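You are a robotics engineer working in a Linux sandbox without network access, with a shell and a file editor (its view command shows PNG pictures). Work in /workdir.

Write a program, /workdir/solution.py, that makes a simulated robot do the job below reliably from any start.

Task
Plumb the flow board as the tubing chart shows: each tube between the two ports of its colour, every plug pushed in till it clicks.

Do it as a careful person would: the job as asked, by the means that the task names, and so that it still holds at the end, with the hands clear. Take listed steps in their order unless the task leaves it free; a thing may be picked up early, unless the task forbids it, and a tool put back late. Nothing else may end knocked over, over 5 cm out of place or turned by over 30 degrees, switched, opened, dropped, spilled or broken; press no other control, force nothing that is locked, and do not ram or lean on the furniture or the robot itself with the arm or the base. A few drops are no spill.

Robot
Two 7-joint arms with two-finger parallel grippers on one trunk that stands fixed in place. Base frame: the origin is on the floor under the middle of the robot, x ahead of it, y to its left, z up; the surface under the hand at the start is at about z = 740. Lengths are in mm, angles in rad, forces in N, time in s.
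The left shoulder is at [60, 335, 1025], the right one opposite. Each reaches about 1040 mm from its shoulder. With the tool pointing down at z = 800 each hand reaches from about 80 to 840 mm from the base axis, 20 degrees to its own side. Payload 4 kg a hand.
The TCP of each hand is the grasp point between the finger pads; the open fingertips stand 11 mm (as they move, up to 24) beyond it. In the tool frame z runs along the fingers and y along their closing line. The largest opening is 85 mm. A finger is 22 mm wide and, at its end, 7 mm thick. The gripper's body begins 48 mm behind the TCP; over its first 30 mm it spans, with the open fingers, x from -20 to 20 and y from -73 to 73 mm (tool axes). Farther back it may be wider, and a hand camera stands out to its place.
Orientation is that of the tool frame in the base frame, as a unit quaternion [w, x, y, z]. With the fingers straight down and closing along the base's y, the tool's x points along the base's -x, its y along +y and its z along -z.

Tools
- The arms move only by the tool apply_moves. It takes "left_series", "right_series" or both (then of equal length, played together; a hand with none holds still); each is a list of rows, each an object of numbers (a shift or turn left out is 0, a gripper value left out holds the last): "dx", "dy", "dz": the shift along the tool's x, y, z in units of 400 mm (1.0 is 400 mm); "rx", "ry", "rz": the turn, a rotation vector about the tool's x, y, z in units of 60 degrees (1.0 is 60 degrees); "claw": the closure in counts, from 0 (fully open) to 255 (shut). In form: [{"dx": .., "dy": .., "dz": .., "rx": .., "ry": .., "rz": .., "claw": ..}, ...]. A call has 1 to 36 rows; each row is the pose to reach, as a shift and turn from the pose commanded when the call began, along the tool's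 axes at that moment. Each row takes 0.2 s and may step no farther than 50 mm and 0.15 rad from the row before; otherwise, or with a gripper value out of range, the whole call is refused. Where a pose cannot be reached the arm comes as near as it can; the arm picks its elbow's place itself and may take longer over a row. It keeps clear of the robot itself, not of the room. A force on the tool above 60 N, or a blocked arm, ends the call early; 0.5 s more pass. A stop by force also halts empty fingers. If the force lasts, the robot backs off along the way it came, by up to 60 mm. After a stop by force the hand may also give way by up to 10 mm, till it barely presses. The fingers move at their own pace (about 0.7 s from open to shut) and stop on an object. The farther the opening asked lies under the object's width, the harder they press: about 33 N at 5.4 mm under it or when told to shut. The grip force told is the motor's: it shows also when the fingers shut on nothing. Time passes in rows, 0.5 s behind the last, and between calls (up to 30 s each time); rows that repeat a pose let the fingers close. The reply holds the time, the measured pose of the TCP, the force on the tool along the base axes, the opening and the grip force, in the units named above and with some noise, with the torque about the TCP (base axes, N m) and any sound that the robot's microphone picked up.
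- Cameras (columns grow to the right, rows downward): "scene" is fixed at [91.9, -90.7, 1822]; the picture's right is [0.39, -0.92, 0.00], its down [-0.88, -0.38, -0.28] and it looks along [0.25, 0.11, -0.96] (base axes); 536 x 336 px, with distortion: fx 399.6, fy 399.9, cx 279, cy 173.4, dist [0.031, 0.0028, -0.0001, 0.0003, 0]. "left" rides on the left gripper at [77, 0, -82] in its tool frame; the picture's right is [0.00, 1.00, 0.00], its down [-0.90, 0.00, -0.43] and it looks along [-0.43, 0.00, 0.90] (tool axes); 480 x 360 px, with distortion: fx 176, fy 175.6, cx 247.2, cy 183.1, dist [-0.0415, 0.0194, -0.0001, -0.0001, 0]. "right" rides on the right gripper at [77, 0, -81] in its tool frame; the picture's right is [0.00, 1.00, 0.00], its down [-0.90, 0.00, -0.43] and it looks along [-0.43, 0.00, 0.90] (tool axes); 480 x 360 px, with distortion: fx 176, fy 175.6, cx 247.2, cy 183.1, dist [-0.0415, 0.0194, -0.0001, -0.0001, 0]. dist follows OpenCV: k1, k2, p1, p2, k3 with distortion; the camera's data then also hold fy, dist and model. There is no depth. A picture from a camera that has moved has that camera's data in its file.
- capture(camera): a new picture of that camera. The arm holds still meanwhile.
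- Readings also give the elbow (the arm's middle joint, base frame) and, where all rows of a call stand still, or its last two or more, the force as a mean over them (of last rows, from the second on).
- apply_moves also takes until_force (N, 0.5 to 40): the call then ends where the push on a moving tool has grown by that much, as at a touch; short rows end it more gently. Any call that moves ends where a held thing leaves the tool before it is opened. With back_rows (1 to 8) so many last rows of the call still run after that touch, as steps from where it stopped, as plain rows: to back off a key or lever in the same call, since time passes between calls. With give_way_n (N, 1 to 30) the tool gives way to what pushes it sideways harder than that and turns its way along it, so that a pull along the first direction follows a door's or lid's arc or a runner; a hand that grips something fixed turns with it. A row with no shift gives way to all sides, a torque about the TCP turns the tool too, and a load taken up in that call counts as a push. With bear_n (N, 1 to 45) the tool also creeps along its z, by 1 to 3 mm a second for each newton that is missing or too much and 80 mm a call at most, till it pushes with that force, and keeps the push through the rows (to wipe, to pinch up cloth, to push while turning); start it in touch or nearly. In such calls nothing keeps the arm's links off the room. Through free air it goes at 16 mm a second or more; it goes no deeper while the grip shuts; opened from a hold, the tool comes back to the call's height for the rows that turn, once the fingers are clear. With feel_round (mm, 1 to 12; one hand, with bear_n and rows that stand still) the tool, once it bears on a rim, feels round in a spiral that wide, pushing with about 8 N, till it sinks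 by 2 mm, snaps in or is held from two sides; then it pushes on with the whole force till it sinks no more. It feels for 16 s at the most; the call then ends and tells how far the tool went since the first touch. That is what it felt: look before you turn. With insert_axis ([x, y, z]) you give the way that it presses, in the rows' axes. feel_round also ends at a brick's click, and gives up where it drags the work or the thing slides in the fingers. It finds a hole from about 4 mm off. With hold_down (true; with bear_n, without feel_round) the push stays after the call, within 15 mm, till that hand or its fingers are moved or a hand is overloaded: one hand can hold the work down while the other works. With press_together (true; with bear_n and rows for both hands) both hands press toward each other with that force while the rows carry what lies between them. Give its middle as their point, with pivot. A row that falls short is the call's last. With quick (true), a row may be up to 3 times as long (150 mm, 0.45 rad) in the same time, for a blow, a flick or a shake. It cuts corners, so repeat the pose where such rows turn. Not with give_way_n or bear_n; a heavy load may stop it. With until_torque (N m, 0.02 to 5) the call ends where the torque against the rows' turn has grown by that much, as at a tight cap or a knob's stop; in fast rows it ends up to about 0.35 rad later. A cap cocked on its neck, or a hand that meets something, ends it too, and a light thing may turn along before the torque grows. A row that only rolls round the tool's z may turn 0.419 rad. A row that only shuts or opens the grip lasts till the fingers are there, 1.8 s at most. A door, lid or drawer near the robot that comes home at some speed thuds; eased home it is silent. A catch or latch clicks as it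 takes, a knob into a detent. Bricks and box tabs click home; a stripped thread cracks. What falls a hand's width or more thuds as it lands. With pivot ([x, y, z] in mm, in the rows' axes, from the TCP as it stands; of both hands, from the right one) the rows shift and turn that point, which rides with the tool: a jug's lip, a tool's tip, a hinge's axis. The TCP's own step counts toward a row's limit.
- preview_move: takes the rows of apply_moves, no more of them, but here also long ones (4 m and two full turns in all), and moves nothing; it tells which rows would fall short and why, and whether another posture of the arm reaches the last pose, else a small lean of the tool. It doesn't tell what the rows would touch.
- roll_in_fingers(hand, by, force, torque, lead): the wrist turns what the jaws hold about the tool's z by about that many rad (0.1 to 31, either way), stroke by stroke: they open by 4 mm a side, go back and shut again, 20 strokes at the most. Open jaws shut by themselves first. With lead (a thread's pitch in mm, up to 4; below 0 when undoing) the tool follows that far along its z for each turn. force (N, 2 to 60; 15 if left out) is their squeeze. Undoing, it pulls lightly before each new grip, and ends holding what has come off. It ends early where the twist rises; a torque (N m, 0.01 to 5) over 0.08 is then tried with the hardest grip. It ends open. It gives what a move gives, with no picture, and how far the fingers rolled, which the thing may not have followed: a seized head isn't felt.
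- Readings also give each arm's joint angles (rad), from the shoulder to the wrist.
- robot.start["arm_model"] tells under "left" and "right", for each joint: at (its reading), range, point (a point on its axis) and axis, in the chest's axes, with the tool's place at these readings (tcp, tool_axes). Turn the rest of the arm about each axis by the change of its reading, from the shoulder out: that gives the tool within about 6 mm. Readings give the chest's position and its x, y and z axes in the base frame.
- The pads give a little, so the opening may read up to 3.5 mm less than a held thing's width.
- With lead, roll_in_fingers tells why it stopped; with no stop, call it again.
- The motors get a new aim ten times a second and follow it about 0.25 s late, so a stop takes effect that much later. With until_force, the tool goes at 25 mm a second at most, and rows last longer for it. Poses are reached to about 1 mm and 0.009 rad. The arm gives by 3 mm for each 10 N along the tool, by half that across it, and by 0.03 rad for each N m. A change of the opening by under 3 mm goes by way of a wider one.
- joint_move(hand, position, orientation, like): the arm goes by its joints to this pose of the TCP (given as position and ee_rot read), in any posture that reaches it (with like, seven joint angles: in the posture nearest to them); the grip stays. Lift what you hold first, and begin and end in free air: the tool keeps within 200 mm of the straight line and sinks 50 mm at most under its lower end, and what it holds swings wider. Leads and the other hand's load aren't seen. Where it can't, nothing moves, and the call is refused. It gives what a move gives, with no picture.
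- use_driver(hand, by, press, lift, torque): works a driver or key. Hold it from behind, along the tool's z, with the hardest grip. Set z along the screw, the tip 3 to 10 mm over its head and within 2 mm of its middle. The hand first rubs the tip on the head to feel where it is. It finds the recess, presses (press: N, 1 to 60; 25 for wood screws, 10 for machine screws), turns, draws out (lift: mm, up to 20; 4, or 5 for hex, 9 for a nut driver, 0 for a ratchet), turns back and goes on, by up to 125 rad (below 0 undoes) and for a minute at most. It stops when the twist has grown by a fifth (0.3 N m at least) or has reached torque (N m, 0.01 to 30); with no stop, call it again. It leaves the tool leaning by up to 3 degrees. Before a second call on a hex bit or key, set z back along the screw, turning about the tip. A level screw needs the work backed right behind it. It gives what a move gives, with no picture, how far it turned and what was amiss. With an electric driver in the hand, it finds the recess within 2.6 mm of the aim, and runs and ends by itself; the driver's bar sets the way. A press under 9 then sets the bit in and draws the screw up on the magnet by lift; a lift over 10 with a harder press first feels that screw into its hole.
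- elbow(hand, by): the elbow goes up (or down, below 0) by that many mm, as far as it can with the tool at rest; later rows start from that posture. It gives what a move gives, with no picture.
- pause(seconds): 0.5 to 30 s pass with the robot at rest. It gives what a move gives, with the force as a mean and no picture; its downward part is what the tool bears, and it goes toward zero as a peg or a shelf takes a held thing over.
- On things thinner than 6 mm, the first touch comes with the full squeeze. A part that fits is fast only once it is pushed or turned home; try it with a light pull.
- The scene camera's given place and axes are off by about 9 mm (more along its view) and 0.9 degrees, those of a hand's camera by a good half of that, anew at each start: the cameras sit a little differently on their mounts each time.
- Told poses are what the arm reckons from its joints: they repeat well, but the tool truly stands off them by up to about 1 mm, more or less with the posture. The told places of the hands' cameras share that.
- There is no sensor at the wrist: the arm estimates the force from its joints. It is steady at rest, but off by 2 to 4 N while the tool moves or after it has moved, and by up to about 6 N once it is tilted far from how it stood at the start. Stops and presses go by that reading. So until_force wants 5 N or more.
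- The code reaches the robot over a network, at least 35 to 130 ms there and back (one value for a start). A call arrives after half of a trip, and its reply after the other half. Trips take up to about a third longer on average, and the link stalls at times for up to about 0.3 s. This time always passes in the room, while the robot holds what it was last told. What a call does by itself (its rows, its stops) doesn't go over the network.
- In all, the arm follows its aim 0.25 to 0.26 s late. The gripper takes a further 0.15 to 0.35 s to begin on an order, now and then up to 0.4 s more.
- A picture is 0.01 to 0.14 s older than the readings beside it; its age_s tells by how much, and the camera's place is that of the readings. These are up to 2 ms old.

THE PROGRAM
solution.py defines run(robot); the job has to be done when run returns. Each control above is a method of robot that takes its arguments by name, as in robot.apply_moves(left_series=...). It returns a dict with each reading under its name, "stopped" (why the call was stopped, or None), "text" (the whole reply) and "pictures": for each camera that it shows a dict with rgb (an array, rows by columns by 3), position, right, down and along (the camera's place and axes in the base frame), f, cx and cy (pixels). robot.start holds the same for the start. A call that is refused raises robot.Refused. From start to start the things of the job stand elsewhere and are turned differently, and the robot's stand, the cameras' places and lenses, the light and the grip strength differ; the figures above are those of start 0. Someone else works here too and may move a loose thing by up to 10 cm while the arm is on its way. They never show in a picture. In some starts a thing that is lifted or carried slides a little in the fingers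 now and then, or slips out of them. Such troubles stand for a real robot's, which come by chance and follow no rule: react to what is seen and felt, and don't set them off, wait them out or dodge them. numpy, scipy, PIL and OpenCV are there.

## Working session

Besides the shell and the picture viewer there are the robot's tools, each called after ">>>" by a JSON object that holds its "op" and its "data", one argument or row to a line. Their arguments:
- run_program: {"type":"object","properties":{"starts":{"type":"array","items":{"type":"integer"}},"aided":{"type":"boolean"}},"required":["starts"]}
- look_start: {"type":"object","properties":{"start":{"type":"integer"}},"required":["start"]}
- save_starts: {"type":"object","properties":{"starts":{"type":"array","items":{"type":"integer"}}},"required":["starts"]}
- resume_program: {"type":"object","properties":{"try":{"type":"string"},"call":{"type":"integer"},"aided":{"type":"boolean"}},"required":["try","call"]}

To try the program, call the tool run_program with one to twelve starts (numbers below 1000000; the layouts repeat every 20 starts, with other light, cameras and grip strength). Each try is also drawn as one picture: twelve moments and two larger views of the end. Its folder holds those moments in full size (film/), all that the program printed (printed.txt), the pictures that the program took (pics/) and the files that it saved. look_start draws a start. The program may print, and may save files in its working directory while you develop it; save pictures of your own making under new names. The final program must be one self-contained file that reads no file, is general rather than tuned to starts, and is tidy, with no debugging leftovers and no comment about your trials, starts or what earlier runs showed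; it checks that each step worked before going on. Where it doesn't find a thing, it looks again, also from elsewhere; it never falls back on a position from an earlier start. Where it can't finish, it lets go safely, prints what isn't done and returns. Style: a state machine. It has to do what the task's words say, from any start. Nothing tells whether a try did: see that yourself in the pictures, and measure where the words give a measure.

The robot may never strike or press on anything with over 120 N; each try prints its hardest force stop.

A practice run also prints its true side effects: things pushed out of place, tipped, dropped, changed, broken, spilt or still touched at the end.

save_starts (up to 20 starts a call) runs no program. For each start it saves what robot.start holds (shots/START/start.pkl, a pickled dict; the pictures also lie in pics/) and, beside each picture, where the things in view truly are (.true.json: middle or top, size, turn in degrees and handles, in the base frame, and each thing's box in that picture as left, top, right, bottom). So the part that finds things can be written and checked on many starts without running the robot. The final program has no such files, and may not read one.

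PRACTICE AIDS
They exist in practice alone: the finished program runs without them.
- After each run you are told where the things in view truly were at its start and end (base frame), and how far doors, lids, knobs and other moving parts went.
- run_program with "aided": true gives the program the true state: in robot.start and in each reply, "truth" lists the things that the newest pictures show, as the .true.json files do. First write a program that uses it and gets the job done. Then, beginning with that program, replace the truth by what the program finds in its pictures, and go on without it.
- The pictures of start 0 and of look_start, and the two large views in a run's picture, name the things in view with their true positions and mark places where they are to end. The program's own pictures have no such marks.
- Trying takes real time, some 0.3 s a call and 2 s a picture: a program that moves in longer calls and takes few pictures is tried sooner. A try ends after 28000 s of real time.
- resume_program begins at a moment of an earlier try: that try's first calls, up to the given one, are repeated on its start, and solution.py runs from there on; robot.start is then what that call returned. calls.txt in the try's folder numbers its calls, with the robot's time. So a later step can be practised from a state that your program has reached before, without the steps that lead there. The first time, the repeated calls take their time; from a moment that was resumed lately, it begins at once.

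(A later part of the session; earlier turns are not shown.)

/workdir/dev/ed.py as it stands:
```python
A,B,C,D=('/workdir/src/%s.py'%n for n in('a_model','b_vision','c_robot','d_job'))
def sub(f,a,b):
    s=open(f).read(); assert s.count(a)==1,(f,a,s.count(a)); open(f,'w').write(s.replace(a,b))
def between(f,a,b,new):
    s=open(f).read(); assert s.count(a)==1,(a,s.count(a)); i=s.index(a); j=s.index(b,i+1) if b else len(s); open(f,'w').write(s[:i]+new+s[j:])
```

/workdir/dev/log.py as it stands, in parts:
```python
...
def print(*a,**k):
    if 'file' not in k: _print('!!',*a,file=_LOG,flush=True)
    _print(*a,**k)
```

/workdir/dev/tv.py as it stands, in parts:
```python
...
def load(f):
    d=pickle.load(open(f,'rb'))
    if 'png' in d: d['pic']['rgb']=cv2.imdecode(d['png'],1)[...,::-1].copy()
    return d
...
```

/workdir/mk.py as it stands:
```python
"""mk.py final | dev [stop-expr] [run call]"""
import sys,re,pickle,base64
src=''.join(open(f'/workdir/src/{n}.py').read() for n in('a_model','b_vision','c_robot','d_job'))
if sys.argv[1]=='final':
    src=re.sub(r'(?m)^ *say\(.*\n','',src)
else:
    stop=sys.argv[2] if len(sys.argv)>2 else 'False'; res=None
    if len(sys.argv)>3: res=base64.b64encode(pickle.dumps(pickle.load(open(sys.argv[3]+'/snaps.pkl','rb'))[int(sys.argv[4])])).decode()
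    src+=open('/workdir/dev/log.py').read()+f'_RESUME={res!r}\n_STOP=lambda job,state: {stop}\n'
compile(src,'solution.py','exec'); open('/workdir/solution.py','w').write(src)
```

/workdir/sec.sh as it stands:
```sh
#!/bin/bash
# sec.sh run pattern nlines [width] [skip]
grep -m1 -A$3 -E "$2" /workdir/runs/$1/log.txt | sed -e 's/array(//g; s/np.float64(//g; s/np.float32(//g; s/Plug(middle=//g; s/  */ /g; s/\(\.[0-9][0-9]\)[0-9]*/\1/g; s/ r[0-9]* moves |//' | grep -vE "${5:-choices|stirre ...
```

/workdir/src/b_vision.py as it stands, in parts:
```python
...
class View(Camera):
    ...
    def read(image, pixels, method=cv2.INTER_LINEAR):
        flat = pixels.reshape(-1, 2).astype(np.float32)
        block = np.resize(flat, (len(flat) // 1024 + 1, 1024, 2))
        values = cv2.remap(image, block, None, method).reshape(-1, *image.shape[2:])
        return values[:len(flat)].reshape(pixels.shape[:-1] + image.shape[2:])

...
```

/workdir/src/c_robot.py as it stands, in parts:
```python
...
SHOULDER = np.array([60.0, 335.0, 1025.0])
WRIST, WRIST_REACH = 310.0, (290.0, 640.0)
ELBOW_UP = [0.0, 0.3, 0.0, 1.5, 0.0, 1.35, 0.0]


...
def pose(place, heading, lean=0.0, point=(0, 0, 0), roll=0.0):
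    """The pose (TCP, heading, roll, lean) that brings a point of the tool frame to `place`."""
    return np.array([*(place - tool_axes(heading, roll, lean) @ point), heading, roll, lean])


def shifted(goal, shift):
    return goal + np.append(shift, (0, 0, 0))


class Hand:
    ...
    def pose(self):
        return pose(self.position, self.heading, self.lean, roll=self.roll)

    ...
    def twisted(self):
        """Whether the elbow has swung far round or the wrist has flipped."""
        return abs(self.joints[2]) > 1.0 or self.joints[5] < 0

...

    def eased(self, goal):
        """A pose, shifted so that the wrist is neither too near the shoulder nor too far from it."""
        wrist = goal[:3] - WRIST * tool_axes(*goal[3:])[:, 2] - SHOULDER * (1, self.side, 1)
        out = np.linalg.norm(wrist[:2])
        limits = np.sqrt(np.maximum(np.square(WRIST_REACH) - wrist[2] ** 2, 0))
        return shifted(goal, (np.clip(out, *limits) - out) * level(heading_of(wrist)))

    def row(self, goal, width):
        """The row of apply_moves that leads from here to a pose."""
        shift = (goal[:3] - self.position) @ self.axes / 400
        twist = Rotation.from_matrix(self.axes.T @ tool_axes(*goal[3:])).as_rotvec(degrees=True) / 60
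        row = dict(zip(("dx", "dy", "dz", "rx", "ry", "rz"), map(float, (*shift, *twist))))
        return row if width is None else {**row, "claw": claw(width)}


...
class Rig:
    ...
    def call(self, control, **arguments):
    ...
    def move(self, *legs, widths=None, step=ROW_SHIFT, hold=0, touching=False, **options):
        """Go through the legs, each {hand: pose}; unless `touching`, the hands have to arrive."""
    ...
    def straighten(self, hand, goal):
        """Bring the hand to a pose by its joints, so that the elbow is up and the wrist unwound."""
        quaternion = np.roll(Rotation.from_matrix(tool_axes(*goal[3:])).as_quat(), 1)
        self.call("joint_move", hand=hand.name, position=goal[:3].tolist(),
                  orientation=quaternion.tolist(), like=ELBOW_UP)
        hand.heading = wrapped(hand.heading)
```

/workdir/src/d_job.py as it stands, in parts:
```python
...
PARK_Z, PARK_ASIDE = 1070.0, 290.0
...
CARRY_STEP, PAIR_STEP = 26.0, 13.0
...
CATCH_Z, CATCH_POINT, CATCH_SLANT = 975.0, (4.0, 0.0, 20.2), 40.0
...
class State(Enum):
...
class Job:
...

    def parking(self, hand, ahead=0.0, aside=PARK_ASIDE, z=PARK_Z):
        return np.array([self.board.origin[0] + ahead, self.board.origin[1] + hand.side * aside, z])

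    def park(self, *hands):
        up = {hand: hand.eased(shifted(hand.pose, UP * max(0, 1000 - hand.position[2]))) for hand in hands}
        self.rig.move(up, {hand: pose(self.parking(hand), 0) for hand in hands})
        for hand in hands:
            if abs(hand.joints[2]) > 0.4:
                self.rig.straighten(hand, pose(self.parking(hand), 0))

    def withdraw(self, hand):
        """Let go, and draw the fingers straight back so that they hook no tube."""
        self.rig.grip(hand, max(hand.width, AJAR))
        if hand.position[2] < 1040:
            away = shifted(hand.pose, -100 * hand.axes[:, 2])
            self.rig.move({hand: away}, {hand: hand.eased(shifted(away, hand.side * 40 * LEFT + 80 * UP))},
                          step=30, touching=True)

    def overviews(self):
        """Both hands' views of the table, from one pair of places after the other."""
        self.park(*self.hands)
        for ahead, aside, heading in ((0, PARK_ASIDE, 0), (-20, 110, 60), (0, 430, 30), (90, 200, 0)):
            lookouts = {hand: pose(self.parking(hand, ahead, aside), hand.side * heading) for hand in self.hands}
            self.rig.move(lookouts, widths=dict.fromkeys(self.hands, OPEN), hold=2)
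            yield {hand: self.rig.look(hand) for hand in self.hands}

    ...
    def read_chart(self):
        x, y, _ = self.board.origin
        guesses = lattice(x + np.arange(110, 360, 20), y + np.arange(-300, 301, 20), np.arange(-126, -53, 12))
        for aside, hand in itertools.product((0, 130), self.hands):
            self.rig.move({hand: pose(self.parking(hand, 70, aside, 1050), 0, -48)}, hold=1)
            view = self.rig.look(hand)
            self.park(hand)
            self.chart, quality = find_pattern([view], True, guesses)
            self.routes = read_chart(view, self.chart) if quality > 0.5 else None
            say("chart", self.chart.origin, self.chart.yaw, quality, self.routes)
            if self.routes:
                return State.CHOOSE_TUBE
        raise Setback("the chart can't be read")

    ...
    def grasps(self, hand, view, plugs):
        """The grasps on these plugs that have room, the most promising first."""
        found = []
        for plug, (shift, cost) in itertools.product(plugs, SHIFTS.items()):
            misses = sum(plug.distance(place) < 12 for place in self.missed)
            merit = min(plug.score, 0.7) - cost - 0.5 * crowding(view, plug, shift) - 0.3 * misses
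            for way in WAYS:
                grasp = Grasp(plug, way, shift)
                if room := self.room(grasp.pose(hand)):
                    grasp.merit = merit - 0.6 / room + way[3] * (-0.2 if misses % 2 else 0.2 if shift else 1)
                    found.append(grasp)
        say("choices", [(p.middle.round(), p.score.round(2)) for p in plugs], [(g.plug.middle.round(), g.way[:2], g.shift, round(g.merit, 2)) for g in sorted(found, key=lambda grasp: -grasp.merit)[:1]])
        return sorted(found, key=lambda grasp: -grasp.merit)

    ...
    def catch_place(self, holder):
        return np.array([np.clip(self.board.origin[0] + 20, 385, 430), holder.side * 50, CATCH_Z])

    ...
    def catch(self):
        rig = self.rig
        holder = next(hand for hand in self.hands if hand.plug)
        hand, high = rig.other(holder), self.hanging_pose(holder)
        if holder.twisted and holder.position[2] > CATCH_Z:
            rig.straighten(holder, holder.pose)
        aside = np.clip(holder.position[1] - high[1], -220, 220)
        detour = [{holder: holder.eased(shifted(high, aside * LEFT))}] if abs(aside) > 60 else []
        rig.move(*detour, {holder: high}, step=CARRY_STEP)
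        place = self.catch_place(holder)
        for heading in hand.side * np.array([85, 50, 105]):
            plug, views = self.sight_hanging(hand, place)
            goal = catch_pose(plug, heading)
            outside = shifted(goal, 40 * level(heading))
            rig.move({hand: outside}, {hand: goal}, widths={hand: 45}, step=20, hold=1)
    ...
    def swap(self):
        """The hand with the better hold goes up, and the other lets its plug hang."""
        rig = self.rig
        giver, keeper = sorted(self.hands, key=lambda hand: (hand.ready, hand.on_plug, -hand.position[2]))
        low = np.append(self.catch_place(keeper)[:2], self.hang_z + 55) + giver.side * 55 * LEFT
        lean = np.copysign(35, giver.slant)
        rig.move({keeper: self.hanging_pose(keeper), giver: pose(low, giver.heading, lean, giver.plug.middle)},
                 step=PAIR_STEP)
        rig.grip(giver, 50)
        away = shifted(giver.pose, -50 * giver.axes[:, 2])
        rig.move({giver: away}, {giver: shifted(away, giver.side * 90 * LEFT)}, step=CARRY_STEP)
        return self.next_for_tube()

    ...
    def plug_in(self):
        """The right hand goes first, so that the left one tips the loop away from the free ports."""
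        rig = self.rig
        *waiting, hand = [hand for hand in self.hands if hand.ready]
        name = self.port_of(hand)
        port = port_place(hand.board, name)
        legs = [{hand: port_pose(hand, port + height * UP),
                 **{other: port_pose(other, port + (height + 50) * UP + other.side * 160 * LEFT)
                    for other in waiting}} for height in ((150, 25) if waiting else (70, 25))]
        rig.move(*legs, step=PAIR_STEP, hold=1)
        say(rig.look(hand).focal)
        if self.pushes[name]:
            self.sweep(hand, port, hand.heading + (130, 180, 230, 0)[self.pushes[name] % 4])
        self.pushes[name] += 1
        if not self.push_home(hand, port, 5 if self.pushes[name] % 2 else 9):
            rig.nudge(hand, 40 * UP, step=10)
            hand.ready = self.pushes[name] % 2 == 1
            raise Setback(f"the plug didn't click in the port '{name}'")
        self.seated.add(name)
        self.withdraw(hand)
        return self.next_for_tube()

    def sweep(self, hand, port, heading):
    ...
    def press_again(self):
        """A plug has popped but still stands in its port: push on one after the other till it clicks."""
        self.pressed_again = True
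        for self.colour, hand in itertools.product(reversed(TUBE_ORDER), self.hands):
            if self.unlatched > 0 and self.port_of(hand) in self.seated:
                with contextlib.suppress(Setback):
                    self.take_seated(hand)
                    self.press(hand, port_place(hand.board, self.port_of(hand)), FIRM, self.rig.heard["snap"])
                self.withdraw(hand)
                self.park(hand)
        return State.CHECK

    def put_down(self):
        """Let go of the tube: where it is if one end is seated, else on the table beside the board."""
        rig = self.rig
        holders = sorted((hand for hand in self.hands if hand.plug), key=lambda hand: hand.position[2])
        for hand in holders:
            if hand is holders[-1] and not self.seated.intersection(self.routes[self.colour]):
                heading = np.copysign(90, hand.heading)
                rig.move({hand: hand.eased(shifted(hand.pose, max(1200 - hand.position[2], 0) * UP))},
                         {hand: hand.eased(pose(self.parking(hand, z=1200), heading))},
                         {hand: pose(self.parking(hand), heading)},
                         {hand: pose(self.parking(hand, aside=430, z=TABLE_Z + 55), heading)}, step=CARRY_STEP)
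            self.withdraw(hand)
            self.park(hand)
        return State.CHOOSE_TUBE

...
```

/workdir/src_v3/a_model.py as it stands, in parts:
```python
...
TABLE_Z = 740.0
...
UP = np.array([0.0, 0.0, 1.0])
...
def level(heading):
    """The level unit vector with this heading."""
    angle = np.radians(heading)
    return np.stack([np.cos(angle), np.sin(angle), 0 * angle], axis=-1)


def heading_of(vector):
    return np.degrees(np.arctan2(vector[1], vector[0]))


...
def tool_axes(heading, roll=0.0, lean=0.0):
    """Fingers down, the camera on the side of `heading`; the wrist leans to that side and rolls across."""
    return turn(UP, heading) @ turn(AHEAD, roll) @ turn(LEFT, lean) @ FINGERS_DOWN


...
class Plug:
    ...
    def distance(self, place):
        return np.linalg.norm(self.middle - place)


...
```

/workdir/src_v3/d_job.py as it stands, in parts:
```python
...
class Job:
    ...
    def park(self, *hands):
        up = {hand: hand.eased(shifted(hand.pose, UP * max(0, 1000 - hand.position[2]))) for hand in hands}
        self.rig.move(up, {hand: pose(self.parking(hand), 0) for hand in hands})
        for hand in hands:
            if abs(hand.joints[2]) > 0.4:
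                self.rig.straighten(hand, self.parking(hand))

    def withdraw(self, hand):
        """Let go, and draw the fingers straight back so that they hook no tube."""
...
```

View /workdir/v/a.png

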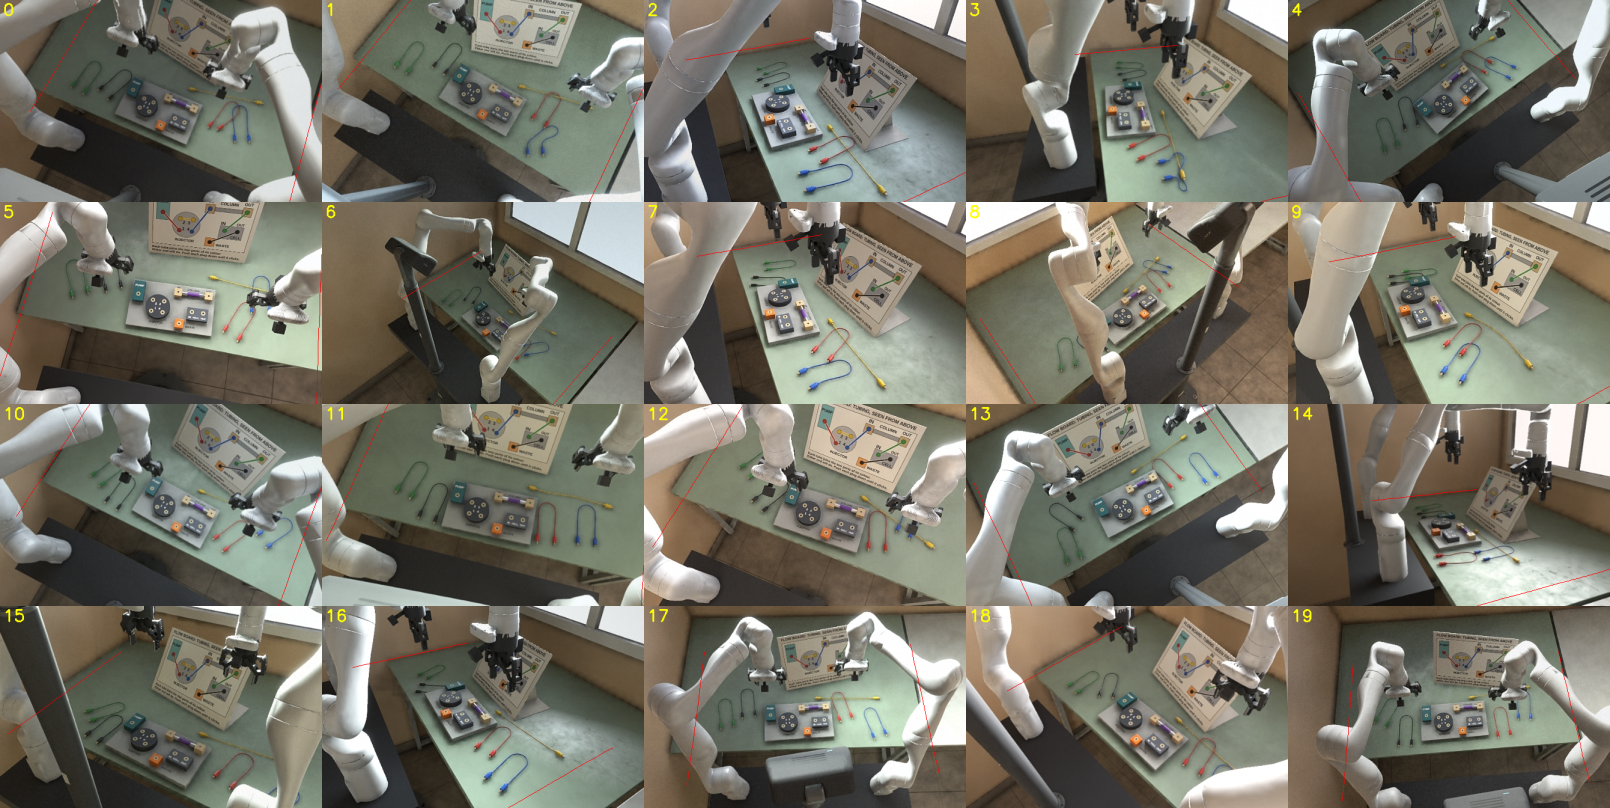

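```bash
cd /workdir && cat > /tmp/e.py <<'E'
exec(open('dev/ed.py').read())
sub(C,'''WRIST, WRIST_REACH = 310.0, (290.0, 640.0)
ELBOW_UP = [0.0, 0.3, 0.0, 1.5, 0.0, 1.35, 0.0]
''','''UPPER_ARM, FOREARM, WRIST, WRIST_REACH = 420.0, 315.0, 310.0, (290.0, 640.0)
ELBOW_OUT = 65.0  # nearer to the shoulder's axis than this, the elbow starts to wander round it
''')
between(C,'    def eased(self, goal):','    def row(self','''    def wrist(self, goal):
        """Where the wrist is in a pose, from the shoulder."""
        return goal[:3] - WRIST * tool_axes(*goal[3:])[:, 2] - SHOULDER * (1, self.side, 1)

    def eased(self, goal):
        """A pose, shifted so that the wrist is neither too near the shoulder nor too far from it."""
        wrist = self.wrist(goal)
        out = np.linalg.norm(wrist[:2])
        near, far = np.sqrt(np.maximum(np.square(WRIST_REACH) - wrist[2] ** 2, 0))
        near = max(near, ELBOW_OUT + np.sqrt(max(FOREARM ** 2 - (UPPER_ARM - wrist[2]) ** 2, 0)))
        return shifted(goal, (np.clip(out, near, far) - out) * level(heading_of(wrist)))

''')
sub(C,'abs(self.joints[2]) > 1.0 or','abs(self.joints[2]) > 1.5 or')
sub(C,'''        self.call("joint_move", hand=hand.name, position=goal[:3].tolist(),
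                  orientation=quaternion.tolist(), like=ELBOW_UP)
''','''        swing, twist = -hand.side * np.radians([heading_of(hand.wrist(goal)), goal[3]])
        self.call("joint_move", hand=hand.name, position=goal[:3].tolist(), orientation=quaternion.tolist(),
                  like=[float(swing), 0.25, 0.0, 1.5, 0.0, 1.4, float(twist - swing)])
''')
between(D,'    def parking(self','    def withdraw(self','''    def parking(self, hand, ahead=0.0, aside=PARK_ASIDE, z=PARK_Z, heading=0.0, lean=0.0):
        """A pose that is easy for the arm, at about this distance from the board's middle."""
        x, y, _ = self.board.origin
        return hand.eased(pose(np.array([x + ahead, y + hand.side * aside, z]), heading, lean))

    def park(self, *hands):
        up = {hand: hand.eased(shifted(hand.pose, UP * max(0, 1000 - hand.position[2]))) for hand in hands}
        self.rig.move(up, {hand: self.parking(hand) for hand in hands})
        for hand in hands:
            if hand.twisted or abs(hand.joints[2]) > 0.4:
                with contextlib.suppress(Setback):
                    self.rig.straighten(hand, self.parking(hand))

''')
sub(D,'{hand: pose(self.parking(hand, ahead, aside), hand.side * heading) for hand in self.hands}','{hand: self.parking(hand, ahead, aside, heading=hand.side * heading) for hand in self.hands}')
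sub(D,'''            self.rig.straighten(hand, pose(self.parking(hand), 0))
        for hand in self.hands:
            sightings''','''            self.rig.straighten(hand, self.parking(hand))
        for hand in self.hands:
            sightings''')
sub(D,'pose(self.parking(hand, 70, aside, 1050), 0, -48)','self.parking(hand, 70, aside, 1050, lean=-48)')
sub(D,'''                    self.rig.straighten(hand, pose(self.parking(hand), 0))
''','''                    self.rig.straighten(hand, self.parking(hand))
''')
between(D,'''                rig.move({hand: hand.eased(shifted(hand.pose, max(1200''','''            self.withdraw(hand)
            self.park(hand)
        return State.CHOOSE_TUBE''','''                way = ((PARK_ASIDE, 1200), (PARK_ASIDE, PARK_Z), (430, TABLE_Z + 50))
                rig.move({hand: hand.eased(shifted(hand.pose, max(1200 - hand.position[2], 0) * UP))},
                         *({hand: self.parking(hand, 0, aside, z, heading)} for aside, z in way), step=CARRY_STEP)
                self.missed.append(np.append(hand.position[:2], TABLE_Z))
''')
sub(D,'plug.distance(place) < 12 for place','plug.distance(place) < 22 for place')
sub(D,'''            rig.straighten(holder, holder.pose)
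''','''            with contextlib.suppress(Setback):
                rig.straighten(holder, holder.eased(pose(holder.position, np.clip(holder.heading, -90, 90))))
''')
sub(D,'np.clip(self.board.origin[0] + 20, 385, 430)','np.clip(self.board.origin[0] + 20, 405, 430)')
sub(D,'self.hang_z + 55)','max(self.hang_z, CATCH_Z) + 60)')
E
python /tmp/e.py; python mk.py final; cat dev/inhand.py; python dev/inhand.py 022 | cut -c1-200 | tail -130 | awk '{print}' | head -0; ./sec.sh 022_start3 "== PLUG_IN blue" 60 130 "choices|176.0|^[0-9]+ t[0-9.]+ [LR] "
```

```text
exec(open('dev/tv.py').read())
for run in sorted(glob.glob(f'runs/{sys.argv[1]}_*')):
    for f in sorted(glob.glob(run+'/c*.pkl')):
        d=pickle.load(open(f,'rb'))
        if not d.get('plug'): continue
        col=d['colour']; P,A,w=hand(d['state'],'left' if 'left' in f else 'right'); m,a=d['plug']
        T=[t for t in d['state']['truth'] if t['name']==col+' tube plug']
        if not T: continue
        t=min(T,key=lambda t:np.linalg.norm(t['centre']-P))
        print(f[14:-4],d['step'][:4],col[:3],w,'m',m[::2].round(1),'sl%.0f'%np.degrees(np.arctan2(a[0],a[2])),'err',((t['centre']-P)@A-m).round(1),'tilt',t['tilt'],'%.0f'%np.degrees(np.arccos(abs((A@a)[2]))))
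== PLUG_IN blue after call 221
224 t391.6 r443 capture c224_right
 # above [-0.02 0.14 3.32]
 # press [-0.02 0.04 -0.28] -0.10 [ 1.6 -3.3 -0.6]
 # press [ 0.03 0.06 -1.27] 2.29 [ 0.7 -2.9 5.9]
 # press [ 0.21 0.83 -1.57] 5.5 [-0.1 -4. 14.3]
 # pushed [ 0.21 0.83 -1.57] 0
231 t398.1 r454 capture c231_right
 # felt [-0.85 4.47 -5.96]
 # press [-0.95 4.55 -5.95] 3.40 [ 1.3 -5.9 6.6]
 # press [-0.81 4.31 -6.58] 6.20 [ 1.5 -6. 13.2]
 # press [-1.13 5.16 -7.63] 8.5 [ 1.1 -5.3 19.9]
 # pushed [-1.13 5.16 -7.63] 0
!! plug_in (blue): the plug didn't click in the port 'column in'
== RECOVER blue after call 238
== PLUG_IN blue after call 238
241 t417.0 r483 capture c241_right
 # above [-0.56 -0.08 2.64]
 # press [-0.03 0.67 -0.82] 0.0 [ 1.2 -2.8 0.2]
 # press [-0.18 0.33 -1.81] 2.5 [ 0. -4.3 4.6]
 # press [-0.13 1.05 -2.1 ] 5.60 [-0.3 -3.5 13.7]
 # pushed [-0.13 1.05 -2.1 ] 0
249 t427.5 r500 capture c249_right
 # felt [-0.66 3.75 -7.01]
 # press [-0.62 3.73 -6.98] 3.5 [-0.1 -2.7 8.6]
 # press [-0.71 3.99 -7.98] 5.89 [ 0. -3.3 15.9]
 # press [ -0.43 3.69 -10.23] 7.10 [ 0.6 -4.4 18.2]
```

```bash
cd /workdir && cat > dev/ports.py <<'E'
exec(open('dev/tv.py').read())
import re
def ports(no):
  for run in sorted(glob.glob(f'runs/{no}_*')):
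    txt=open(run+'/log.txt').read()
    for sec in txt.split('\n== ')[1:]:
        if not sec.startswith('PLUG_IN'): continue
        m=re.search(r'capture (c\d+_\w+)',sec)
        if not m: continue
        f=f'{run}/{m.group(1)}.pkl'
        yield f,('FAIL' if "didn't click" in sec else 'felt' if '# felt' in sec else 'ok')
if len(sys.argv)>1:
  from collections import Counter; n=Counter(); E=[]
  for no in sys.argv[1:]:
    for f,res in ports(no):
        d=pickle.load(open(f,'rb')); n[res]+=1
        col=d['colour']; P,A,w=hand(d['state'],'left' if 'left' in f else 'right'); m,a=d['plug']
        T=[t for t in d['state'].get('truth',[]) if t['name']==col+' tube plug']
        if not T: print(f[5:-4],res,col); continue
        t=min(T,key=lambda t:np.linalg.norm(t['centre']-P)); e=(t['centre']-P)@A-m
        if res!='ok' or t['tilt']>7: print(f[5:-4],res,col[:3],w,'m',m[::2].round(1),'sl%.0f'%np.degrees(np.arctan2(a[0],a[2])),'err',e.round(1),'tilt',t['tilt'])
  print(n)
E
python dev/ports.py 021 022
```

```text
021_start0/c236_left felt yel 14.0 m [ 3.4 20.4] sl37 err [ 4.5  0.9 -2.6] tilt 3
021_start11/c134_left felt gre 13.7 m [-2.4 25.1] sl47 err [-1.5 -0.1 -1.3] tilt 2
021_start16/c078_left FAIL bla 13.7 m [-1.9 24.5] sl41 err [ 1.   0.1 -2.3] tilt 36
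021_start16/c099_left FAIL bla 13.7 m [-1.9 24.5] sl41 err [ 1.4  0.5 -2.5] tilt 40
021_start2/c096_left FAIL bla 13.6 m [-1.7 24.9] sl43 err [ 2.1 -0.3 -0.8] tilt 30
021_start2/c117_left FAIL bla 13.6 m [-1.7 24.9] sl43 err [ 1.5 -0.3 -4. ] tilt 44
021_start2/c233_left felt gre 13.6 m [-1.6 25.2] sl42 err [0.3 0.1 0.5] tilt 5
021_start4/c130_right felt bla 13.6 m [ 3.8 20.2] sl40 err [-0.1 -0.   0.3] tilt 1
021_start4/c185_right felt gre 14.0 m [ 4.5 19.6] sl39 err [ 0.8 -0.2 -0.8] tilt 0
021_start4/c326_right felt yel 13.6 m [-1.3 24.9] sl43 err [-1.1 -0.5  1.1] tilt 11
021_start6/c066_right felt bla 14.0 m [ 4.1 21. ] sl38 err [ 0.1  0.2 -1.5] tilt 2
022_start10/c296_right felt red 13.6 m [-1.4 25.1] sl41 err [ 0.   0.2 -0. ] tilt 5
022_start13/c252_right FAIL yel 14.1 m [ 4.5 21.2] sl46 err [-0.3 -0.3 -6.1] tilt 171
022_start13/c271_right FAIL yel 13.7 m [ 4.5 21.2] sl46 err [-2.  -0.5 -6.9] tilt 169
022_start14/c186_right felt blu 13.7 m [-1.4 24.7] sl42 err [-0.6  0.9  0.4] tilt 1
022_start14/c200_left felt blu 14.0 m [ 4.4 20.1] sl40 err [ 0.5 -0.2 -0.5] tilt 3
022_start14/c311_left felt yel 14.0 m [ 3.5 19.6] sl40 err [-0.3 -0.1 -0.1] tilt 2
022_start14/c373_left felt red 13.7 m [ 3.9 19.3] sl39 err [-0.1  0.3 -0.5] tilt 1
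022_start16/c076_left FAIL bla 13.7 m [-1.4 25.2] sl42 err [-0.4  0.2 -2.5] tilt 33
022_start16/c097_left FAIL bla 13.7 m [-1.4 25.2] sl42 err [-1.   0.6 -4.5] tilt 49
022_start16/c159_left felt bla 13.9 m [ 4.3 20.2] sl43 err [-0.6  0.5 -0.6] tilt 0
022_start16/c319_right felt yel 13.7 m [-1.3 25.2] sl42 err [-0.9  0.3  1.8] tilt 1
022_start16/c403_left felt red 13.9 m [ 2.7 19.1] sl39 err [ 0.2  0.7 -0. ] tilt 1
022_start17/c143_left felt gre 13.6 m [-1.5 25.2] sl43 err [ 0.2 -0.1  0.4] tilt 0
022_start25/c288_left felt yel 13.9 m [ 5.2 17.8] sl34 err [-0.1 -0.1 -0.1] tilt 3
022_start3/c224_right FAIL blu 13.6 m [-1.5 25.3] sl42 err [ 0.2  0.4 -0.4] tilt 10
022_start3/c241_right felt blu 13.6 m [-1.5 25.3] sl42 err [-0.4  0.  -0.6] tilt 10
022_start32/c078_left felt bla 13.6 m [-1.8 24.7] sl42 err [-0.2 -0.5  0.5] tilt 0
022_start32/c133_left felt gre 13.6 m [-2.2 24.6] sl43 err [ 0.2 -0.1  0.3] tilt 1
022_start32/c206_left felt blu 13.9 m [ 3.6 20.1] sl39 err [ 2.7  0.  -2.1] tilt 3
022_start32/c249_right FAIL yel 13.6 m [-1.4 24.3] sl42 err [-0.7 -0.2  0.8] tilt 4
022_start32/c269_right FAIL yel 13.6 m [-1.4 24.3] sl42 err [-0.9  0.1 -0.3] tilt 10
022_start32/c303_right felt yel 13.6 m [ 3.8 20.1] sl27 err [ 0.7 -0.6 -0.3] tilt 1
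022_start6/c305_left felt yel 13.5 m [ 4.3 20.4] sl39 err [0.2 0.1 0.2] tilt 4
022_start6/c349_right FAIL red 13.5 m [-2.1 25.4] sl41 err [-2.1 -0.8  2.5] tilt 12
022_start6/c368_right FAIL red 13.5 m [-2.1 25.4] sl41 err [-5.2 -0.4  2.2] tilt 4
022_start6/c415_left felt red 13.5 m [ 3.6 19.9] sl40 err [ 0.5 -0.4 -0.4] tilt 1
Counter({'ok': 200, 'felt': 24, 'FAIL': 13})
```

```bash
cd /workdir && ls && wc -l src/*.py && cat mk.py
```

```text
dev
lg.sh
mk.py
mont.py
pics
runs
sec.sh
shots
solution.py
src
src_v1
src_v2
src_v3
start0
t.py
t2.py
tl.sh
tr.py
v
  200 src/a_model.py
  411 src/b_vision.py
  187 src/c_robot.py
  553 src/d_job.py
 1351 total
"""mk.py final | dev [stop-expr] [run call]"""
import sys,re,pickle,base64
src=''.join(open(f'/workdir/src/{n}.py').read() for n in('a_model','b_vision','c_robot','d_job'))
if sys.argv[1]=='final':
    src=re.sub(r'(?m)^ *say\(.*\n','',src)
else:
    stop=sys.argv[2] if len(sys.argv)>2 else 'False'; res=None
    if len(sys.argv)>3: res=base64.b64encode(pickle.dumps(pickle.load(open(sys.argv[3]+'/snaps.pkl','rb'))[int(sys.argv[4])])).decode()
    src+=open('/workdir/dev/log.py').read()+f'_RESUME={res!r}\n_STOP=lambda job,state: {stop}\n'
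compile(src,'solution.py','exec'); open('/workdir/solution.py','w').write(src)
```

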